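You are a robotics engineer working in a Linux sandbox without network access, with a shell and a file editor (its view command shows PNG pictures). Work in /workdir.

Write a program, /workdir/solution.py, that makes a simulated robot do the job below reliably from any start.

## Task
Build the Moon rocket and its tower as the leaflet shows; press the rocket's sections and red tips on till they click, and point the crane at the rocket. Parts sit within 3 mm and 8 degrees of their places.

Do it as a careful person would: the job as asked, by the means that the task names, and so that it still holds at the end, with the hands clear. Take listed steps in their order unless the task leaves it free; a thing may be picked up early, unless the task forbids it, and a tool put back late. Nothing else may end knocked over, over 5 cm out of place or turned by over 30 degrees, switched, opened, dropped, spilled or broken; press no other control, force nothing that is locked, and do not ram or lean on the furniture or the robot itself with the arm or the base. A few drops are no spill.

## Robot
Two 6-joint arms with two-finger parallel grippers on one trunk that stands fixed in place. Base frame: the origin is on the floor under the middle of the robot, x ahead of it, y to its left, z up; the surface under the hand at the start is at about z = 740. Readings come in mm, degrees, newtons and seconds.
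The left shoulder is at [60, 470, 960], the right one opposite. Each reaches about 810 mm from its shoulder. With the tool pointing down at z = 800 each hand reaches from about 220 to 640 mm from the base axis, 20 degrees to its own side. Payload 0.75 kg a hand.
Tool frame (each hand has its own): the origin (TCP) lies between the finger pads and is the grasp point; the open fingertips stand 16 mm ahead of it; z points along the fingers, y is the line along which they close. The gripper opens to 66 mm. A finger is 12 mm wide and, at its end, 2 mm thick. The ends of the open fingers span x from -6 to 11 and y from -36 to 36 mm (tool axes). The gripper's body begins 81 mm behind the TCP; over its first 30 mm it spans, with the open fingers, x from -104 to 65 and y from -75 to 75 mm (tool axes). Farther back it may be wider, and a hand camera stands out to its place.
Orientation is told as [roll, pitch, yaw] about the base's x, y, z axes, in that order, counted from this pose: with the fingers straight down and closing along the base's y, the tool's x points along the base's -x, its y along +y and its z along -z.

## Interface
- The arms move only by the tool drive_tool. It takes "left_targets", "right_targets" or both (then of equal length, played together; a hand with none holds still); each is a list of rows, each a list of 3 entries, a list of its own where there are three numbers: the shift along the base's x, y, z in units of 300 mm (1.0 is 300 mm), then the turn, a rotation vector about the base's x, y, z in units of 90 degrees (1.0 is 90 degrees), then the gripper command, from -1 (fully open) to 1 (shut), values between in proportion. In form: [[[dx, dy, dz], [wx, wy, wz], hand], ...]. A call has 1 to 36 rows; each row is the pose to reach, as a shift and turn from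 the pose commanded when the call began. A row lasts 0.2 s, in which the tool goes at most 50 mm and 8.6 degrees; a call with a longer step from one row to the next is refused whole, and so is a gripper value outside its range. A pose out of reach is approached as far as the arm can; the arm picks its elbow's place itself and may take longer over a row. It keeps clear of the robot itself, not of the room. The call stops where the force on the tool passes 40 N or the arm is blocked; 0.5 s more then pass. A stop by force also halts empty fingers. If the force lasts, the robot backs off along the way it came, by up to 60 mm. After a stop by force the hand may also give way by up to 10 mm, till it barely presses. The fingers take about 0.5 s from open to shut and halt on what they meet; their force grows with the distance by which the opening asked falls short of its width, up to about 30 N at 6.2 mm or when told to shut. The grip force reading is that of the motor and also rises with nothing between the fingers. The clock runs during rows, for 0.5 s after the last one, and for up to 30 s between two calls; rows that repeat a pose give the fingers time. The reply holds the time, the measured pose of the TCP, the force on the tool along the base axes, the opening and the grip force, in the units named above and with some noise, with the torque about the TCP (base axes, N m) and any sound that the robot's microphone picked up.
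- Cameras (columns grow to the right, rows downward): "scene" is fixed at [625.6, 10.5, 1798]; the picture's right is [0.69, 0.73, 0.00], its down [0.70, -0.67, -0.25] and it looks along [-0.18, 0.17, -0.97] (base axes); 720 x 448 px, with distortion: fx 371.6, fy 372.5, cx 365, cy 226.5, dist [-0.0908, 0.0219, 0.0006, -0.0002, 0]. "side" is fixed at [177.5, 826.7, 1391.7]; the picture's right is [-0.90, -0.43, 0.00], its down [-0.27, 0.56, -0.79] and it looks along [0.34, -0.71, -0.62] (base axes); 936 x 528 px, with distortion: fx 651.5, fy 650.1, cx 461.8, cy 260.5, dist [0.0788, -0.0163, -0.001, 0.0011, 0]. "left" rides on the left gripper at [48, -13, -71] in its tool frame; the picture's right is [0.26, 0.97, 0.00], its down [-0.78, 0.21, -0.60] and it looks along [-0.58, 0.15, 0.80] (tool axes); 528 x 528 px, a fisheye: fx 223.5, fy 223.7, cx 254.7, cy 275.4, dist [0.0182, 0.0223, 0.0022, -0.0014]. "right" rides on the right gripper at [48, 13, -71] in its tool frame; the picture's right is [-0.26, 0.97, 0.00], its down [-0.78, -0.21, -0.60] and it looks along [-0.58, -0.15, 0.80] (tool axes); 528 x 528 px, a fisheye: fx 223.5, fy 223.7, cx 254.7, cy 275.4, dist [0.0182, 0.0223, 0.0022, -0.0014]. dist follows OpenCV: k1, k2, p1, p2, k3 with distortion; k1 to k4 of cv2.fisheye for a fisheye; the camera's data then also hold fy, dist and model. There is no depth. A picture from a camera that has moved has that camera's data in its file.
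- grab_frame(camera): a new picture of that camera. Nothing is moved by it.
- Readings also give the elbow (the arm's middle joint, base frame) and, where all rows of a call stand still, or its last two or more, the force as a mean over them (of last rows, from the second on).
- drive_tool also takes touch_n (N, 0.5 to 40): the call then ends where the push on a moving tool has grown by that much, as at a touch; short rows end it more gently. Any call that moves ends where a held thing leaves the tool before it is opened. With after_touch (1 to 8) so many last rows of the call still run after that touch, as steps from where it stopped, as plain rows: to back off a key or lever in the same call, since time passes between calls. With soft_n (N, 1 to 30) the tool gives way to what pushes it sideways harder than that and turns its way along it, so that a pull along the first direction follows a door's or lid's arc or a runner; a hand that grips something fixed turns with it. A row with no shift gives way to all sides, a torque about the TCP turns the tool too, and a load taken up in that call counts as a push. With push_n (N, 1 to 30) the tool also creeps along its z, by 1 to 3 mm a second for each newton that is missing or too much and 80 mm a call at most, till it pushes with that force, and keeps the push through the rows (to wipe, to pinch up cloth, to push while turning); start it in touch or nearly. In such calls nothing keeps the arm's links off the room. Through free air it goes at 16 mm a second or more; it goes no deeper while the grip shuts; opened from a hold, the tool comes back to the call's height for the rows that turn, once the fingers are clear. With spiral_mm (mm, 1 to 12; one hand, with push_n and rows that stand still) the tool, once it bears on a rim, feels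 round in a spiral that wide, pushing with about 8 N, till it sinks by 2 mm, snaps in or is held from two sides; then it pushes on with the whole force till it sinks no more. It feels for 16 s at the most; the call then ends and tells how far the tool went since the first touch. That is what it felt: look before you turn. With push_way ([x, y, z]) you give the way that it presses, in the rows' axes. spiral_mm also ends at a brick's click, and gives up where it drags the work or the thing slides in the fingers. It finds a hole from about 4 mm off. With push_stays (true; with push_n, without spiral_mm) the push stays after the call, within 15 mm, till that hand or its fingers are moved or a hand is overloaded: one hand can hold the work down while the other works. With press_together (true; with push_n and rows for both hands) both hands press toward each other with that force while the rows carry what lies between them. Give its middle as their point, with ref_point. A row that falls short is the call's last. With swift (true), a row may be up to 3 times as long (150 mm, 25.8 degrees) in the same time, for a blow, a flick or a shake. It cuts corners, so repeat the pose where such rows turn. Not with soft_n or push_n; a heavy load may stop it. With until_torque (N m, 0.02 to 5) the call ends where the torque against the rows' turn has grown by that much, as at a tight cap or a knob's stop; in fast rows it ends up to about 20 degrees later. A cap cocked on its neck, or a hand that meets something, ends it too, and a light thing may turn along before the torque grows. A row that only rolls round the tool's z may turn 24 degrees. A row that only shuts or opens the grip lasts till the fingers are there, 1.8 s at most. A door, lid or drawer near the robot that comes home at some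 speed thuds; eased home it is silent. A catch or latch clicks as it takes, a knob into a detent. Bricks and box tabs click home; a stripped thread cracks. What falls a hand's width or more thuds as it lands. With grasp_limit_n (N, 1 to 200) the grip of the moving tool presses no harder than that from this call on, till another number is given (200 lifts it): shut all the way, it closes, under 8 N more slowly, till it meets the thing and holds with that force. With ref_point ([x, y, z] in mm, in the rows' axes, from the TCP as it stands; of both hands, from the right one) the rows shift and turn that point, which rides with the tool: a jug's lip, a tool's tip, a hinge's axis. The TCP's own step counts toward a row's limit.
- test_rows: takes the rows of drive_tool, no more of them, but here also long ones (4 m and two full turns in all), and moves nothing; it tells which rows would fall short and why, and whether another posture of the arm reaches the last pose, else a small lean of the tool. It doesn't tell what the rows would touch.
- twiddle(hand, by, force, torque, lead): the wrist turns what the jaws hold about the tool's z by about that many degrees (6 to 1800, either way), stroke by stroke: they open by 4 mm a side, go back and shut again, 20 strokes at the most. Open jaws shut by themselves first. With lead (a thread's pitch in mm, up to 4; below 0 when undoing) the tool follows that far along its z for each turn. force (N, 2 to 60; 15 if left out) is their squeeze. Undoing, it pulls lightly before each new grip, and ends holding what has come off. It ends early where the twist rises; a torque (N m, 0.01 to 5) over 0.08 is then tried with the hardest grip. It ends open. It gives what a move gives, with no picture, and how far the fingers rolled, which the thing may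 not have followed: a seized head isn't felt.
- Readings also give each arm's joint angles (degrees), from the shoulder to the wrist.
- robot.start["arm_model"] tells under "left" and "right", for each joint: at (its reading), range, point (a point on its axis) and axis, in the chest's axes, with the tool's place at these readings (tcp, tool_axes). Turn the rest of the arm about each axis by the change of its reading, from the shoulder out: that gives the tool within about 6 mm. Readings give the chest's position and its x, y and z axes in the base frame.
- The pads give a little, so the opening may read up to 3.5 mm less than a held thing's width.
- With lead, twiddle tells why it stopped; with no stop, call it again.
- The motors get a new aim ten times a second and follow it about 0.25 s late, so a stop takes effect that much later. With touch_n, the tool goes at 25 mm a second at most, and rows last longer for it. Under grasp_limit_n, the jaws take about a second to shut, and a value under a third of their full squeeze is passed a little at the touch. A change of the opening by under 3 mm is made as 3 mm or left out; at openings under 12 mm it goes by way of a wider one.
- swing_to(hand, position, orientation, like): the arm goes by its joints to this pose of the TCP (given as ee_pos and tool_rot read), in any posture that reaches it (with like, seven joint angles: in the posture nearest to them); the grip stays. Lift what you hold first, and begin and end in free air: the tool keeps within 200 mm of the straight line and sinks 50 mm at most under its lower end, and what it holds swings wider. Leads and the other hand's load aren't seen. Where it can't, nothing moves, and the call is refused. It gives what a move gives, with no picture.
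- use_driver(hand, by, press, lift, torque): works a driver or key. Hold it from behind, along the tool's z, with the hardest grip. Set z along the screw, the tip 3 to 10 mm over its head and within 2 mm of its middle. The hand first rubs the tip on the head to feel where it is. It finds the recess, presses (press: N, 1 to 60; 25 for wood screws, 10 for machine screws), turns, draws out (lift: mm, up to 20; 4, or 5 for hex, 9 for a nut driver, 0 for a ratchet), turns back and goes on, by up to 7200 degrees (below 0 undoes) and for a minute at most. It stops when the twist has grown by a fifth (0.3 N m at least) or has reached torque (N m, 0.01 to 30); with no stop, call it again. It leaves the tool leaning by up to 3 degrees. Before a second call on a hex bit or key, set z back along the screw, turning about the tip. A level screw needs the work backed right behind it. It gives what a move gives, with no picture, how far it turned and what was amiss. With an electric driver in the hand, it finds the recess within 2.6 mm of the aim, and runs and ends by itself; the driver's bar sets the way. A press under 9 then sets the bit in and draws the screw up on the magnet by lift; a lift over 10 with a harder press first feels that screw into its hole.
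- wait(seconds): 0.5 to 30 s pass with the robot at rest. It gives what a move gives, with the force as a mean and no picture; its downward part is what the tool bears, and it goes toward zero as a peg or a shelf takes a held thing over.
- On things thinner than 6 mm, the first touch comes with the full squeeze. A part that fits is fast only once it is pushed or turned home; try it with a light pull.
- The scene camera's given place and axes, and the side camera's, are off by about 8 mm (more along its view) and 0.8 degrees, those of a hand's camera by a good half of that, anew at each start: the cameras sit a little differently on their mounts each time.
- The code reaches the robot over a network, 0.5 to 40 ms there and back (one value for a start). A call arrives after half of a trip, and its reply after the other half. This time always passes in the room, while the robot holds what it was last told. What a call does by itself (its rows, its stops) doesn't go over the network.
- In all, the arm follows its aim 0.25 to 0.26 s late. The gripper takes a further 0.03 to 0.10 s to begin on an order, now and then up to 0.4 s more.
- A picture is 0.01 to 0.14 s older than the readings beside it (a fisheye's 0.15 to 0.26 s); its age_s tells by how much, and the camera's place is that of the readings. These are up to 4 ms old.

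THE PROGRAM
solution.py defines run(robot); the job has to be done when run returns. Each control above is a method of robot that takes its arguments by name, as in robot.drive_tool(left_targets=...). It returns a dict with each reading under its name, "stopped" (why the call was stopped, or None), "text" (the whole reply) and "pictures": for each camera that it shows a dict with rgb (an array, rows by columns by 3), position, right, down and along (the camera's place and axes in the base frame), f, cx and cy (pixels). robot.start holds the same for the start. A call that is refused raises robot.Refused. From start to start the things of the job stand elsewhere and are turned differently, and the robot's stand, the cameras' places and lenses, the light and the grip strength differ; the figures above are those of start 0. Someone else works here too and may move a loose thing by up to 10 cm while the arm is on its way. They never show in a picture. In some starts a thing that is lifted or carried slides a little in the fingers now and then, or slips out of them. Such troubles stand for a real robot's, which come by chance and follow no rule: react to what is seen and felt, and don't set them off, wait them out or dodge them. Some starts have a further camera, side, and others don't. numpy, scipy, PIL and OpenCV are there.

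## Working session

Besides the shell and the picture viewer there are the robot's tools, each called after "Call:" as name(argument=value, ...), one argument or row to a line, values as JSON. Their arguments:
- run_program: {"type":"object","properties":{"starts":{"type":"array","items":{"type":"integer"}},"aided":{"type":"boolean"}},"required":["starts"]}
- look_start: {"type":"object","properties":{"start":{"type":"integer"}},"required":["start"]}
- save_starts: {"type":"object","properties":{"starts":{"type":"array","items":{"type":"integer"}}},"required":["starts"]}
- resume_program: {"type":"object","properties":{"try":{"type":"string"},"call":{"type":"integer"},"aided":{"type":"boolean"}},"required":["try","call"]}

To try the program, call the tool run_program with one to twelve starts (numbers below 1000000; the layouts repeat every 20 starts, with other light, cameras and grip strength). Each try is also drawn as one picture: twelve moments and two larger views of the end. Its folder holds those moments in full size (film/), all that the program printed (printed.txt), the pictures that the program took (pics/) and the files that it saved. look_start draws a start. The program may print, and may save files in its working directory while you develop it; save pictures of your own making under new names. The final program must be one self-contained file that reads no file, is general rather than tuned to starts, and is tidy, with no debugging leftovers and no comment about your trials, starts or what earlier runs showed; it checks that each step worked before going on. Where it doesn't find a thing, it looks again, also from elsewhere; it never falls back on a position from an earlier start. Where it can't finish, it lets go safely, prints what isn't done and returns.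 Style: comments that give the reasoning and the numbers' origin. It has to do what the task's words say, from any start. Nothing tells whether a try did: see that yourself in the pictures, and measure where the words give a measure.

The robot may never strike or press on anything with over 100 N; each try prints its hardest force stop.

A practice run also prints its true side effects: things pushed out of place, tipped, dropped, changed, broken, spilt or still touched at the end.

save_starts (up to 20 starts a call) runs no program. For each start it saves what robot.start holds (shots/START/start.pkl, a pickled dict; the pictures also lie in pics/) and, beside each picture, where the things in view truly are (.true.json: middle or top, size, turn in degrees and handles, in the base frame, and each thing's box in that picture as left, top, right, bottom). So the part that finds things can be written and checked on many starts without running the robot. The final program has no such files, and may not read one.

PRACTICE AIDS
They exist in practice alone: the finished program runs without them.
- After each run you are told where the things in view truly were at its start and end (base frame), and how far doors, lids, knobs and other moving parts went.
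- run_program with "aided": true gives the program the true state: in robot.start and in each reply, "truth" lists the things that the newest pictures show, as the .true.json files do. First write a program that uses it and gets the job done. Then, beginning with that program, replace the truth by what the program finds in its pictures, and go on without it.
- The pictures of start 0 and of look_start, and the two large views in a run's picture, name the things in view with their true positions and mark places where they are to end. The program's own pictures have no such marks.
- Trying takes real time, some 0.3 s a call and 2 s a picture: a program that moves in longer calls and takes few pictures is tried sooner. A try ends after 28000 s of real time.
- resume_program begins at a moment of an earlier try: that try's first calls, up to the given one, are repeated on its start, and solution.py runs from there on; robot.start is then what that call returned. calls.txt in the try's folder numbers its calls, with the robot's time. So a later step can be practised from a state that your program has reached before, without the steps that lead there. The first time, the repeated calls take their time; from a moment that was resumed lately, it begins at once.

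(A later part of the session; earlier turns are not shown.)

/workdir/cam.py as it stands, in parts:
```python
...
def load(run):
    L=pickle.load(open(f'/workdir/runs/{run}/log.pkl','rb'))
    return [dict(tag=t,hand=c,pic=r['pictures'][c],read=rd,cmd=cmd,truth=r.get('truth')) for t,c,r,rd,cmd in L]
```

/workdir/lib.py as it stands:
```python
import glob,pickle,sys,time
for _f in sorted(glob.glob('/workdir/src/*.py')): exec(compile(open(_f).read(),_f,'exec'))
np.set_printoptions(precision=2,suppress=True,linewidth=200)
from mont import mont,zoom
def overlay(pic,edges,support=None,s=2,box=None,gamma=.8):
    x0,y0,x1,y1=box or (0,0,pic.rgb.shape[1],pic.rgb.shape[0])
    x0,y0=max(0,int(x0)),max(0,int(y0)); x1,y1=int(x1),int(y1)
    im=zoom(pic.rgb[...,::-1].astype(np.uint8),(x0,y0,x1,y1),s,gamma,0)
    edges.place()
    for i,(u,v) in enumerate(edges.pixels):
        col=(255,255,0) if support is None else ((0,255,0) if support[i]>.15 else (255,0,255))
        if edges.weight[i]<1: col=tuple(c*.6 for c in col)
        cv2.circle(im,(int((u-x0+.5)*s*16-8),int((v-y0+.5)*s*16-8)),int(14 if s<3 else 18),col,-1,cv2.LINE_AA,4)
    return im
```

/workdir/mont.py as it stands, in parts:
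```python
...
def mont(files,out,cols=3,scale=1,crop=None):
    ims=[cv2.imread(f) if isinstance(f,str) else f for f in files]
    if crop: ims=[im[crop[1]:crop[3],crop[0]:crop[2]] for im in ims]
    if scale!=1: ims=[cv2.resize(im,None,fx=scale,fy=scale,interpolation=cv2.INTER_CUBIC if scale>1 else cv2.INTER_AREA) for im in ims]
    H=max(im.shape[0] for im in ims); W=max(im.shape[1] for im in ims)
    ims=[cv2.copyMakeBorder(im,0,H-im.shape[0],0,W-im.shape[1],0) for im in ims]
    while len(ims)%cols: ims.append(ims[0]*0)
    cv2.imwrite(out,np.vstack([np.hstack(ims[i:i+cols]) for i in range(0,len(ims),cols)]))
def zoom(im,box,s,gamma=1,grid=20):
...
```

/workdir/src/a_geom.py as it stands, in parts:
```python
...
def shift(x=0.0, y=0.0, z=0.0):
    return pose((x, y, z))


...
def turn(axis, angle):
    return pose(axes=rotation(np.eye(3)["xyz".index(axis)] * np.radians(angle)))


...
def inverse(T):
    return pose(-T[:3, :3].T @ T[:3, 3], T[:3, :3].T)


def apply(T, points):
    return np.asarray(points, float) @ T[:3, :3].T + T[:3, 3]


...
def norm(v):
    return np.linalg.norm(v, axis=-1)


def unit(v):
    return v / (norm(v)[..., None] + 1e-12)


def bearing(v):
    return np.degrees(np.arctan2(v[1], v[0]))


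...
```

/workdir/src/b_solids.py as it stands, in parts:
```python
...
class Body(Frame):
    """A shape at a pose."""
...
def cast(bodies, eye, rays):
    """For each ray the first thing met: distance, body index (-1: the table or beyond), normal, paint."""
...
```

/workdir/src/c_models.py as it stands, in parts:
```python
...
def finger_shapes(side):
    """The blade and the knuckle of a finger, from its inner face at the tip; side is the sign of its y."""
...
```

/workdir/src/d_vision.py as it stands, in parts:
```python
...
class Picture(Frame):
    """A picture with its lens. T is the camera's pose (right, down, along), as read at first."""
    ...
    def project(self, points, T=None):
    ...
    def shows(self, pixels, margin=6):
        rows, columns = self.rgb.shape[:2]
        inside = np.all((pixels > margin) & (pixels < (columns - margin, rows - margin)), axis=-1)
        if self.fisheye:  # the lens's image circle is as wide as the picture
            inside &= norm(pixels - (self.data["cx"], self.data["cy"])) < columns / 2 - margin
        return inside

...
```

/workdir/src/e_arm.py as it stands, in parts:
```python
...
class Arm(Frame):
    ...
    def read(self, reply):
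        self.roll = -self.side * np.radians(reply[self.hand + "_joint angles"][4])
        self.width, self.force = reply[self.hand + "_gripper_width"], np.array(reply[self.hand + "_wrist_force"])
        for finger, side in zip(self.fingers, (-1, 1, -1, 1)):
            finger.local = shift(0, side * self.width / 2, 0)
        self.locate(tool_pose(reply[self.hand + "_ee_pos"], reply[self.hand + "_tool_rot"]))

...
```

Call:
run_program(
  starts=[2],
  aided=true,
)

```text
start 2: the program ran to its end; ended at 1317 s after 604 calls; force stops 0; side effects: none; picture: runs/008_start2/film.png
truly, at the start (base frame, mm): launch pad middle [420.0, 47.0, 758.0], turned 136.0 degrees; tail section middle [390.0, 395.0, 765.0], turned -93.0 degrees; red tail fin middle [282.0, 389.0, 761.0], turned -93.0 degrees; red tail fin middle [277.0, 294.0, 761.0], turned -93.0 degrees; red tail fin middle [323.0, 387.0, 761.0], turned -93.0 degrees; red tail fin middle [319.0, 292.0, 761.0], turned -93.0 degrees; strap-on booster middle [481.0, 316.0, 797.0], turned -93.0 degrees; tower section middle [485.0, -230.0, 800.0], turned -90.0 degrees; strap-on booster middle [479.0, 256.0, 797.0], turned -93.0 degrees; tower section middle [485.0, -290.0, 800.0], turned -90.0 degrees; yellow crane middle [395.0, -282.0, 759.0], turned -38.0 degrees; first stage middle [482.0, 391.0, 788.0], turned -93.0 degrees; black interstage ring middle [298.0, -153.0, 756.0], turned -90.0 degrees; second stage middle [482.0, -153.0, 776.0], turned -90.0 degrees; third stage middle [390.0, -145.0, 767.0], turned -90.0 degrees; silver capsule middle [298.0, -227.0, 761.0], turned -90.0 degrees
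truly, at the end (base frame, mm): launch pad middle [420.0, 47.0, 758.0], turned 136.0 degrees; tail section middle [388.0, 395.0, 765.0], turned -92.0 degrees; red tail fin middle [281.0, 391.0, 761.0], turned -93.0 degrees; red tail fin middle [277.0, 294.0, 761.0], turned -93.0 degrees; red tail fin middle [323.0, 387.0, 761.0], turned -93.0 degrees; red tail fin middle [319.0, 292.0, 761.0], turned -92.0 degrees; strap-on booster middle [482.0, 315.0, 797.0], turned -92.0 degrees; tower section middle [486.0, -230.0, 800.0], turned -89.0 degrees; strap-on booster middle [479.0, 256.0, 797.0], turned -93.0 degrees; tower section middle [485.0, -290.0, 800.0], turned -90.0 degrees; yellow crane middle [396.0, -282.0, 759.0], turned -39.0 degrees; first stage middle [485.0, 390.0, 788.0], turned -92.0 degrees; black interstage ring middle [339.0, -177.0, 756.0], turned -83.0 degrees; second stage middle [482.0, -152.0, 776.0], turned -90.0 degrees; third stage middle [389.0, -145.0, 767.0], turned -90.0 degrees; silver capsule middle [297.0, -226.0, 761.0], turned -90.0 degrees
9 [-0.62 -0.1   0.16] [ 0.05 -0.12 -0.02] [('third', '0.54 218')]
lifted 33.2 None ["right joints allow a turn about the tool's z of: [130.0, -220.0]"]
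look right pre_capsule seen 0.84 244 [-0.34 -0.79 -0.83] [ 0.04  0.08 -0.19] [('capsule', '0.75 88')]
look right pre2_capsule seen 0.85 260 [-0.38  0.45 -0.6 ] [-0.26  0.01  0.09] [('capsule', '0.78 105')]
at grasp capsule [-0.84  0.16  0.09  0.05  0.2  -0.37]
look right at_capsule seen 0.90 203 [-0.17  0.64 -0.71] [-0.02 -0.1   0.08] []
grip 23.3 32.1 [-1.35  0.14 -0.93 -0.16  0.3  -0.29] [-0.2  0.2  3. ]
look right held_capsule seen 0.88 223 [-0.35 -0.5  -0.28] [-0.07  0.04  0.15] [('capsule', '0.72 110')]
lifted 23.3 None ["right joints allow a turn about the tool's z of: [130.0, -220.0]"]
look right pre_escape seen 0.89 230 [-0.54 -0.84 -0.83] [-0.13 -0.01 -0.18] [('escape', '0.44 43')]
look right pre2_escape seen 0.87 223 [-0.38 -0.37 -0.96] [ 0.    0.05 -0.  ] [('escape', '0.32 61')]
at grasp escape [-1.04  0.32 -0.18 -0.   -0.14  0.28]
look right at_escape seen 0.84 177 [-0.49 -0.36 -0.02] [0.   0.1  0.09] []
grip 13.0 32.0 [-1.12  0.47 -0.23  0.01 -0.24  0.28] [2.  0.  0.5]
look right held_escape seen 0.85 177 [-0.21 -0.36 -0.55] [-0.06 -0.01 -0.11] [('escape', '0.30 74')]
lifted 13.0 None ["right joints allow a turn about the tool's z of: [130.0, -210.0]"]
look right pre_tower seen 0.72 1023 [0.67 0.92 1.2 ] [-0.   -0.24  0.14] [('tower', '0.42 123')]
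look right pre2_tower seen 0.68 1027 [-0.34  0.38 -0.62] [ 0.03 -0.06 -0.03] [('tower', '0.45 153')]
at grasp tower [-0.78 -0.21 -1.15 -0.13  0.18  0.26]
look right at_tower seen 0.64 818 [-0.63 -0.62  0.53] [ 0.04 -0.19 -0.04] []
grip 26.0 31.9 [-1.2  -0.43 -0.04 -0.08 -0.    0.11] [ 1.3  0.2 -0.2]
look right held_tower seen 0.69 574 [-0.78  0.76  0.39] [-0.21 -0.24 -0.08] [('tower', '0.53 174')]
lifted 26.0 None ["right joints allow a turn about the tool's z of: [230.0, -110.0]"]
look right pre_crane seen 0.84 160 [ 0.52 -0.52 -0.71] [-0.11 -0.05  0.11] [('crane', '0.56 77')]
look right pre2_crane seen 0.75 138 [ 0.14 -0.24 -1.06] [ 0.05  0.02 -0.04] [('crane', '0.50 96')]
at grasp crane [ 0.54 -0.17  0.23  0.11  0.02 -0.22]
look right at_crane seen 0.78 115 [ 0.16 -0.02 -0.3 ] [ 0.05 -0.06 -0.01] []
grip 24.9 32.0 [ 0.89 -1.07 -0.39  0.12 -0.11 -0.63] [0.2 1.1 5.9]
look right held_crane seen 0.79 122 [ 0.26 -0.12  0.07] [ 0.01 -0.06 -0.06] [('crane', '0.55 102')]
lifted 24.9 None ["right joints allow a turn about the tool's z of: [100.0, -240.0]"]
```

```bash
cd /workdir; grep -E "^(grip|lifted|look . *.*pre_|look (left|right) pre_)" runs/008_start2/printed.txt | cut -c1-150; cat > t.py <<'E'
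from lib import *
L=pickle.load(open('runs/008_start2/log.pkl','rb'))
ims=[]
for l in L:
    if l['tag'].startswith('under_'):
        im=l['pic']['rgb'][...,::-1]; p=Picture(l['pic']); p.T=l['T']
        T=[b[1] for b in l['bodies'] if b[2]][0]; u,v=p.project(T[:3,3]).astype(int)
        r=90; u=np.clip(u,r,528-r); v=np.clip(v,r,528-r)
        ims.append(zoom(im,(u-r,v-r,u+r,v+r),2.2,.6,0))
mont(ims,'v/a.png',4)
E
python t.py
```

```text
look left pre_tail seen 0.78 221 [-0.28 -0.2  -0.52] [-0.53 -0.15 -0.22] [('tail', '0.69 114')]
grip 58.7 32.0 [-0.71  0.04 -0.63 -0.26 -0.36  0.38] [ 1.3 -0.6  0.4]
lifted 58.7 None ["left joints allow a turn about the tool's z of: [180.0, -160.0]"]
look left pre_fin seen 0.90 116 [0.19 0.98 0.62] [ 0.15 -0.05 -0.07] [('fin', '0.60 52')]
grip 2.9 31.8 [-0.46 -0.75 -2.52  0.1   0.05  0.07] [-0.4  0.4 -0.1]
lifted 2.9 None ["left joints allow a turn about the tool's z of: [280.0, -70.0]"]
look left pre_first seen 0.87 126 [ 1.54 -1.73  1.12] [-0.38 -0.01  0.  ] [('first', '0.37 97')]
grip 48.4 31.8 [ 0.88  0.01 -0.27  0.14 -0.07  0.7 ] [-1.1 -0.7  4. ]
lifted 48.4 None ["left joints allow a turn about the tool's z of: [180.0, -160.0]"]
look left pre_booster seen 0.86 479 [ 1.11 -1.12  1.37] [ 0.16  0.01 -0.26] [('booster', '0.82 56')]
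grip 24.4 32.3 [ 0.65  0.61 -0.33 -0.3  -0.26  0.34] [ 1.8 -0.3  7.4]
lifted 24.4 None ["left joints allow a turn about the tool's z of: [190.0, -150.0]"]
look left pre_tip seen 0.74 1217 [-0.44  0.08 -0.23] [ 0.03 -0.5   0.13] [('tip', '0.59 63')]
grip 24.4 32.0 [ 0.34  0.69 -0.63 -0.11 -0.11  0.51] [1.1 1.4 4.9]
lifted 24.4 None ["left joints allow a turn about the tool's z of: [110.0, -230.0]"]
look right pre_ring seen 0.64 358 [-0.72 -0.47 -2.83] [ 0.45 -0.01  0.08] [('ring', '0.82 142')]
grip 0.0 25.4 [ 0.55 -0.26 -1.12  0.61  0.03 -0.21] [0.4 0.6 1.2]
lifted 0.0 None ["right joints allow a turn about the tool's z of: [120.0, -230.0]"]
look right pre_second seen 0.78 592 [ 0.19 -0.28 -1.35] [-0.17 -0.19  0.21] [('second', '0.35 173')]
grip 48.0 32.2 [ 0.17 -0.38 -0.5   0.31 -0.1  -0.09] [-0.4 -0.2  4.2]
lifted 48.0 None ["right joints allow a turn about the tool's z of: [130.0, -210.0]"]
look right pre_third seen 0.70 482 [ 0.03 -0.52 -1.15] [ 0.01 -0.04  0.06] [('third', '0.62 135')]
grip 33.2 32.3 [-0.74 -1.22 -2.43 -0.17  0.28  0.34] [ 0.1 -0.7  3. ]
lifted 33.2 None ["right joints allow a turn about the tool's z of: [130.0, -220.0]"]
look right pre_capsule seen 0.84 244 [-0.34 -0.79 -0.83] [ 0.04  0.08 -0.19] [('capsule', '0.75 88')]
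grip 23.3 32.1 [-1.35  0.14 -0.93 -0.16  0.3  -0.29] [-0.2  0.2  3. ]
lifted 23.3 None ["right joints allow a turn about the tool's z of: [130.0, -220.0]"]
look right pre_escape seen 0.89 230 [-0.54 -0.84 -0.83] [-0.13 -0.01 -0.18] [('escape', '0.44 43')]
grip 13.0 32.0 [-1.12  0.47 -0.23  0.01 -0.24  0.28] [2.  0.  0.5]
lifted 13.0 None ["right joints allow a turn about the tool's z of: [130.0, -210.0]"]
look right pre_tower seen 0.72 1023 [0.67 0.92 1.2 ] [-0.   -0.24  0.14] [('tower', '0.42 123')]
grip 26.0 31.9 [-1.2  -0.43 -0.04 -0.08 -0.    0.11] [ 1.3  0.2 -0.2]
lifted 26.0 None ["right joints allow a turn about the tool's z of: [230.0, -110.0]"]
look right pre_crane seen 0.84 160 [ 0.52 -0.52 -0.71] [-0.11 -0.05  0.11] [('crane', '0.56 77')]
grip 24.9 32.0 [ 0.89 -1.07 -0.39  0.12 -0.11 -0.63] [0.2 1.1 5.9]
lifted 24.9 None ["right joints allow a turn about the tool's z of: [100.0, -240.0]"]
```

View /workdir/v/a.png

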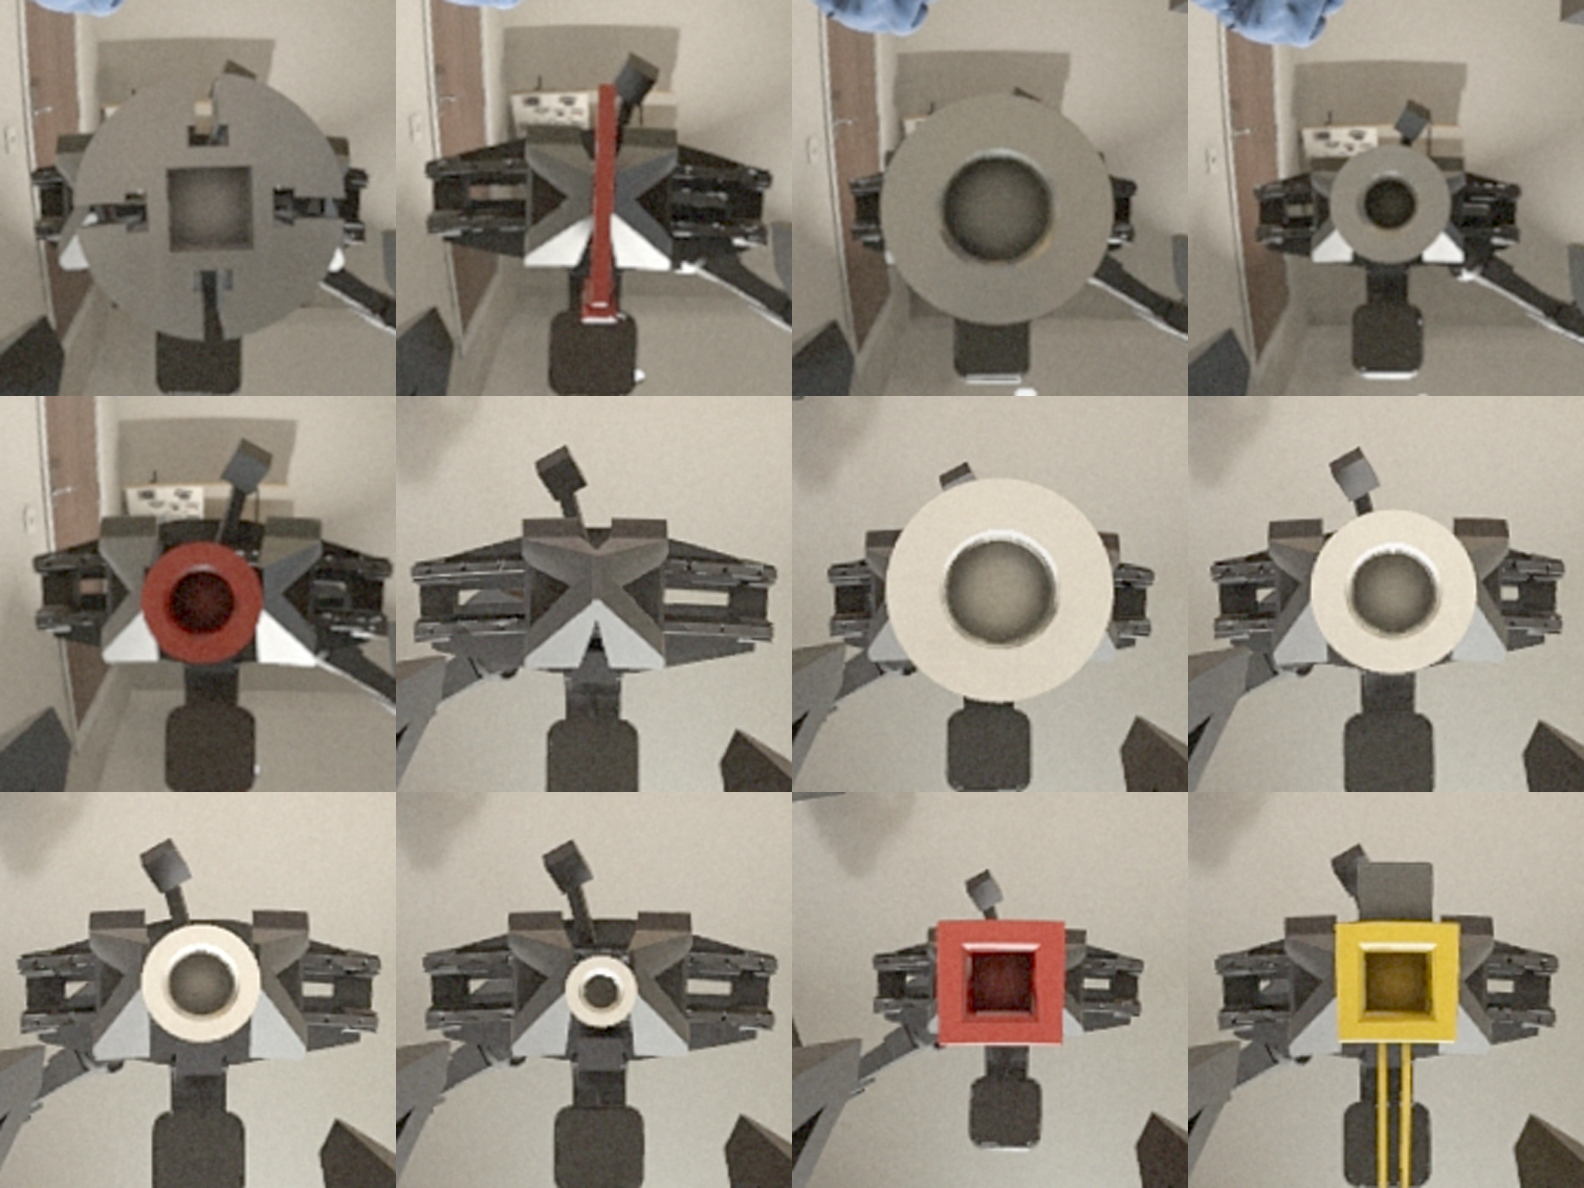

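```bash
cd /workdir
cat > t.py <<'E'
from lib import *
L=pickle.load(open('runs/008_start2/log.pkl','rb'))
ims=[]
for l in L:
    if l['tag'].startswith('side_'):
        im=l['pic']['rgb'][::-1,::-1,::-1]; p=Picture(l['pic']); p.T=l['T']
        u,v=527-p.project(np.array([420,20 if l['hand']=='right' else -20,990.])).astype(int)
        r=90 if any(k in l['tag'] for k in('first','boost','tower','crane')) else 60; u=np.clip(u,r,528-r); v=np.clip(v,r,528-r)
        ims.append(zoom(im,(u-r,v-r,u+r,v+r),198/r,.7,0))
mont(ims,'v/a.png',4)
ims=[l['pic']['rgb'][::-1,::-1,::-1] for l in L if l['tag'] in('pre_ring','pre2_ring','at_ring','body0_ring')][:4]
k=[i for i,l in enumerate(L) if l['tag']=='body0_ring']
ims+=[L[k[0]+1]['pic']['rgb'][::-1,::-1,::-1],L[k[1]+1]['pic']['rgb'][::-1,::-1,::-1]]
mont(ims,'v/b.png',3)
E
python t.py; grep ring runs/008_start2/printed.txt | cut -c1-150
```

```text
look right pre_ring seen 0.64 358 [-0.72 -0.47 -2.83] [ 0.45 -0.01  0.08] [('ring', '0.82 142')]
look right pre2_ring seen 0.79 321 [0.13 1.03 0.37] [ 0.28  0.16 -0.15] [('ring', '0.17 184')]
at grasp ring [-0.09 -0.61 -0.28 -0.14 -0.    0.06]
look right at_ring seen 0.78 287 [-1.09  0.11 -0.71] [0.38 0.06 0.14] []
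look right held_ring seen 0.81 221 [ 0.49  0.16 -0.17] [-0.14  0.1  -0.08] [('ring', '0.22 92')]
```

View /workdir/v/a.png

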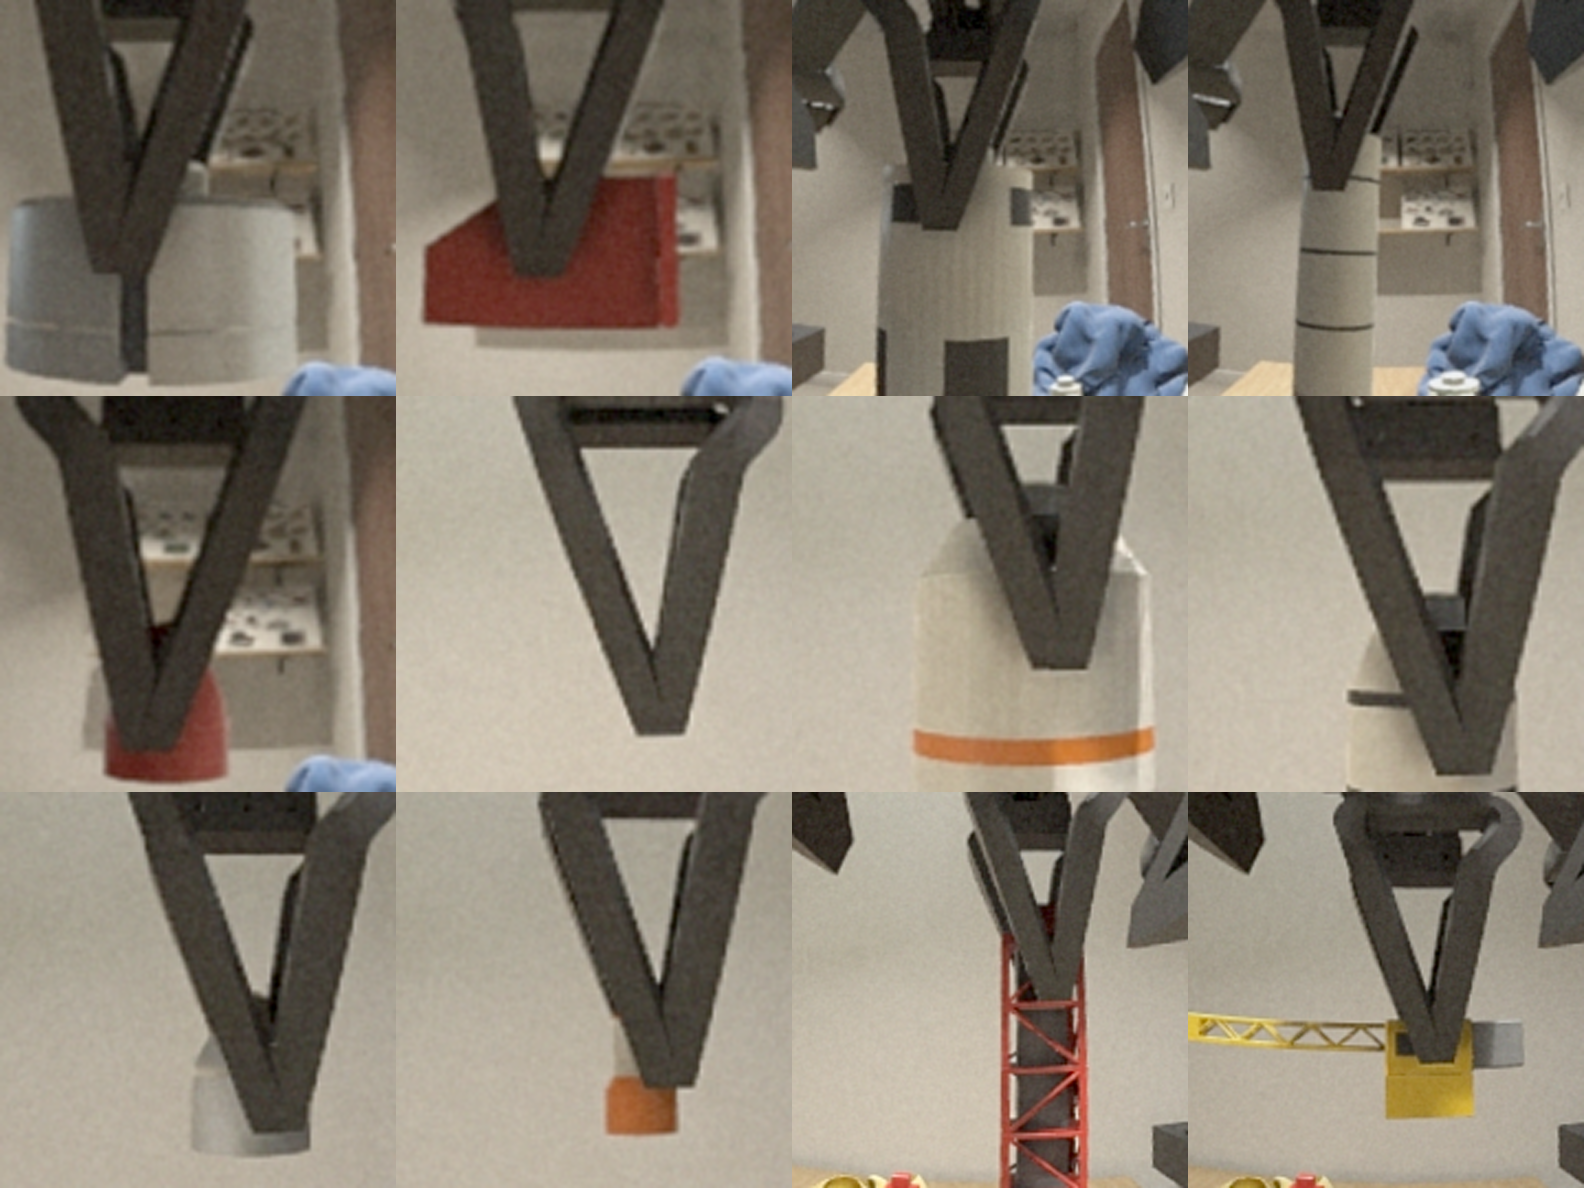

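View /workdir/v/b.png

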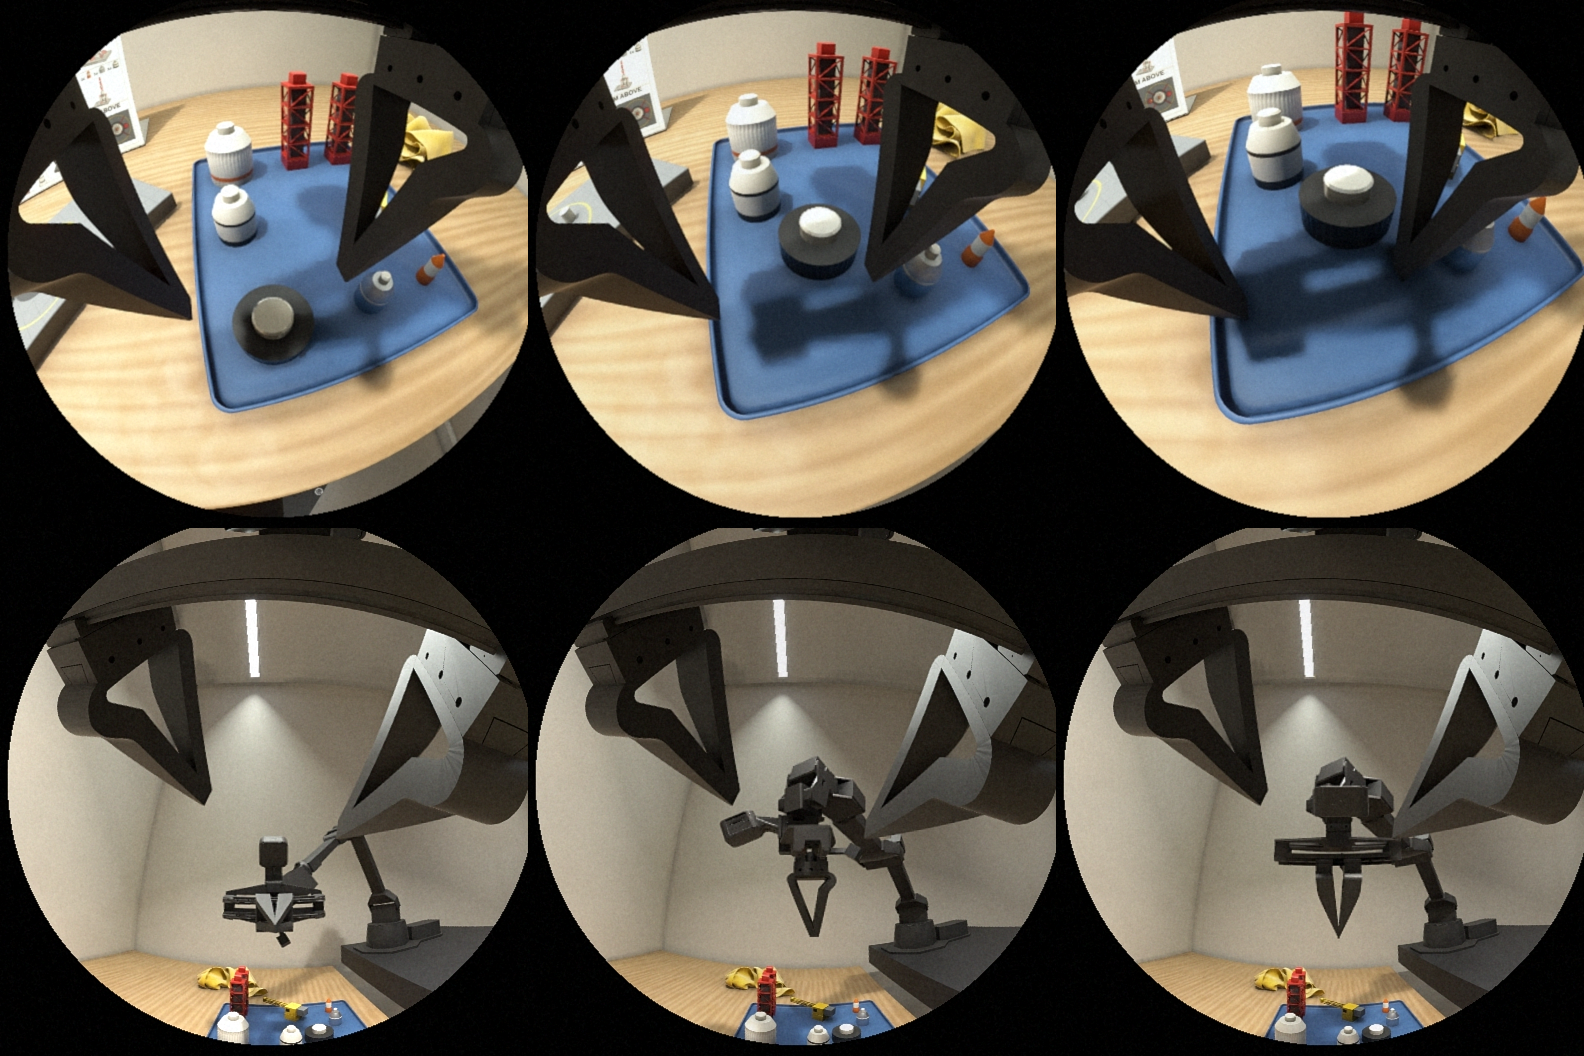

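```bash
cd /workdir; cat > off.py <<'E'
from lib import *
def loadlog(run): return pickle.load(open(f'/workdir/runs/{run}/log.pkl','rb'))
def pic(l): p=Picture(l['pic']); p.T=l['T']; return p
def rect(p,T,x0,x1,z0,z1,s=5,face=True,gamma=.7,grid=10,y=0,plan=False):
    """picture on the plane through T's z axis that faces the camera (or its xz plane)"""
    if face: e=apply(inverse(T),p.T[:3,3]); T=T@turn('z',bearing(e)+90)
    X,Z=np.meshgrid(np.arange(x0,x1,1/s),np.arange(z1,z0,-1/s))
    uv=p.project(apply(T,np.stack([X,Z,X*0+y] if plan else [X,X*0+y,Z],-1))).astype(np.float32)
    im=cv2.remap(p.rgb[...,::-1],uv[...,0],uv[...,1],cv2.INTER_CUBIC); im=(255*np.clip(im/255,0,1)**gamma).astype(np.uint8)
    for x in range(-(-x0//grid)*grid,x1,grid):
        u=int((x-x0)*s); cv2.putText(im,str(x),(u-8,10),0,.35,(0,255,255))
        for z in range(-(-z0//grid)*grid,z1,grid): cv2.drawMarker(im,(u,int((z1-z)*s)),(255,255,0),0,4)
    for z in range(-(-z0//grid)*grid,z1,grid): cv2.putText(im,str(z),(0,int((z1-z)*s)+3),0,.35,(0,255,255))
    return im
E
cat > t.py <<'E'
from off import *
L=loadlog('008_start2')
ims=[]
for l in L:
    if l['tag'] in('side_fin','side_crane','side_tower','side_tail'):
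        p=pic(l); T=[b[1] for b in l['bodies'] if b[2]][0]; k=l['tag'][5:]
        ims.append(rect(p,T,*{'fin':(-40,40,-10,45,9),'crane':(-50,95,-10,45,5),'tower':(-30,30,-10,125,3.6),'tail':(-40,40,-10,50,8)}[k],face=k in('tail','tower')))
for tag in('body0_ring',):
    k=[i for i,l in enumerate(L) if l['tag']==tag]
    for l,f in((L[k[0]+1],0),(L[k[1]+1],90)):
        ims.append(rect(pic(l),l['tools']['right']@turn('y',180)@turn('z',f),-130,130,-20,240,1.9,face=False,grid=20,gamma=.5))
mont(ims,'v/a.png',2)
E
python t.py
```

```text
(no output)
```

View /workdir/v/a.png

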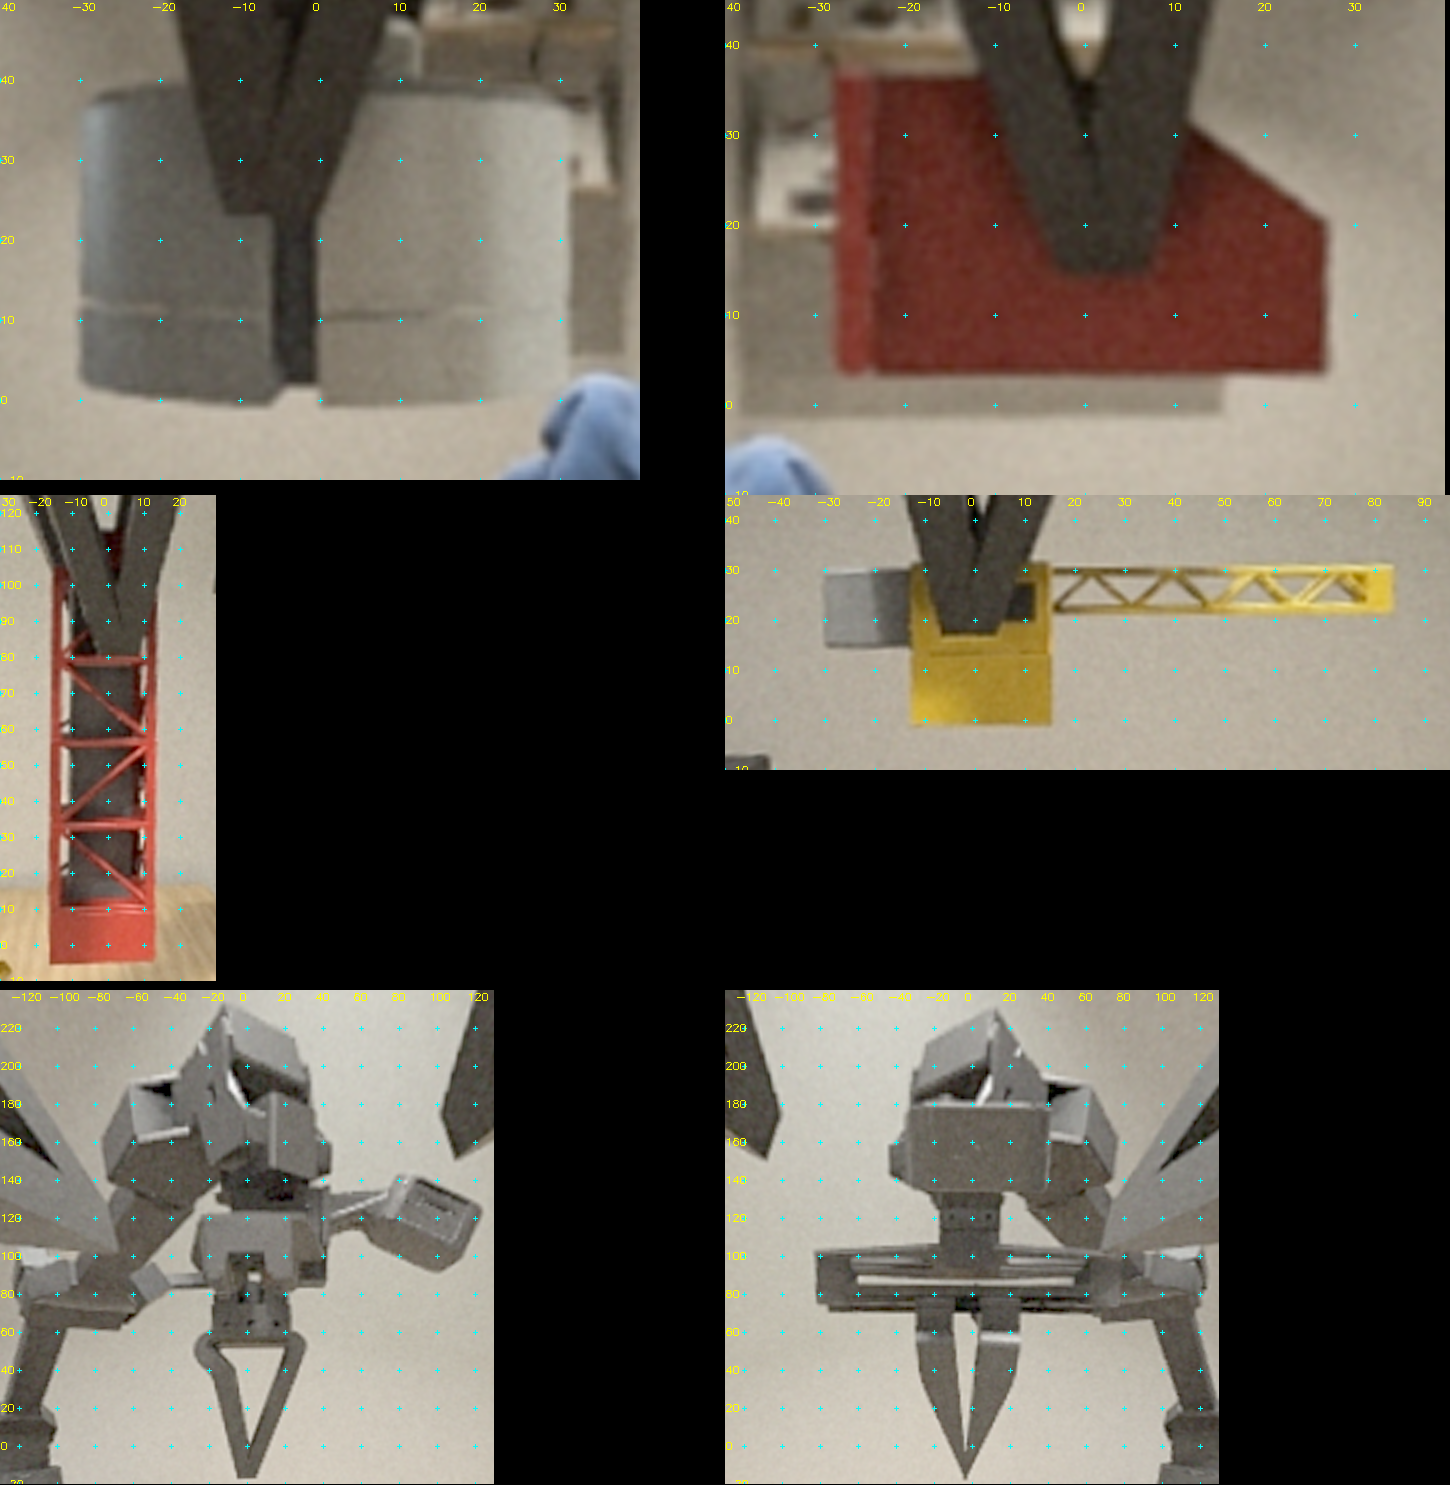

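```bash
cd /workdir
cat > t.py <<'E'
from off import *
L=loadlog('008_start2')
ims=[]
for l in L:
    if l['tag'].startswith('pre2_') and l['tag']!='pre2_ring' or l['tag']=='pre_ring':
        im=l['pic']['rgb'][::-1,::-1,::-1]; ims.append(zoom(im,(150,170,390,410),1.65,.8,0))
mont(ims,'v/a.png',4)
E
python t.py
```

```text
(no output)
```

View /workdir/v/a.png

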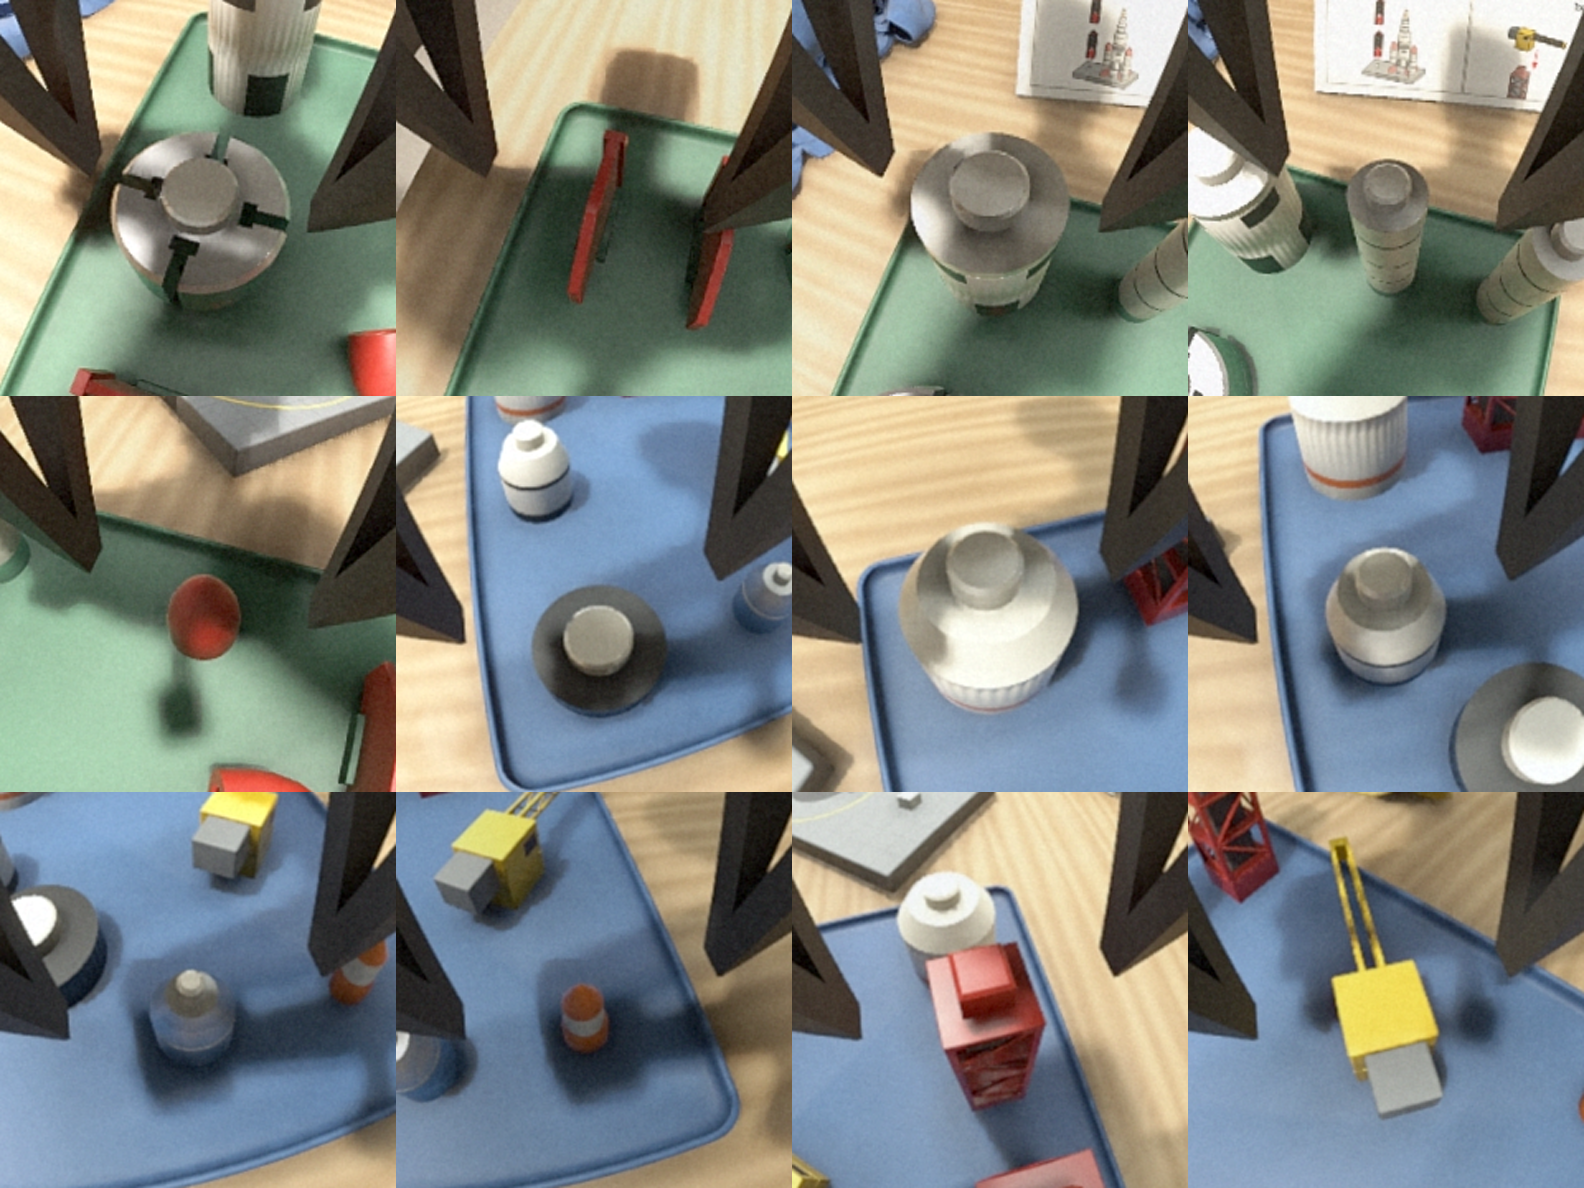

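```bash
cd /workdir; cat > t.py <<'E'
from off import *
L=loadlog('008_start2')
H=dict(tail=43,first=89,booster=106,tip=32,ring=25,second=65,third=47,capsule=34,escape=40)
ims=[]
for k,h in H.items():
    C=[]
    for l in L:
        p=pic(l)
        for n,T,held in l['bodies']:
            if n!=k or held: continue
            m=apply(T,(0,0,h/2)); d=m-p.T[:3,3]; el=np.degrees(np.arcsin(-d[2]/norm(d)))
            uv=p.project(m)
            if not p.shows(uv,40) or not l['tag'].startswith(('at_','pre','held')): continue
            tool=l['tools'][l['hand']]; w=l['reply'][l['hand']+'_gripper_width']
            fg=[Body('f',s,tool@shift(0,sd*w/2,0)) for sd in(-1,1) for s in finger_shapes(sd)]
            pts=apply(T,[(x,y,z) for x in(-12,12) for y in(-12,12) for z in(0,h/2,h)])
            if (cast(fg,p.T[:3,3],unit(pts-p.T[:3,3]))[1]>=0).any(): continue
            C.append((norm(d)*(1+el/40),l['tag'],p,T,el))
    C.sort(key=lambda c:c[0])
    for c in C[:2]:
        w=int(max(h/2+10,38 if k in('tail','ring','second') else 0)); im=rect(c[2],c[3],-w,w,-10,2*w-10,290/2/w); cv2.putText(im,'%s %d'%(c[1],c[4]),(30,280),0,.5,(255,255,255)); ims.append(im)
mont(ims,'v/a.png',6)
E
python t.py
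```

```text
(no output)
```

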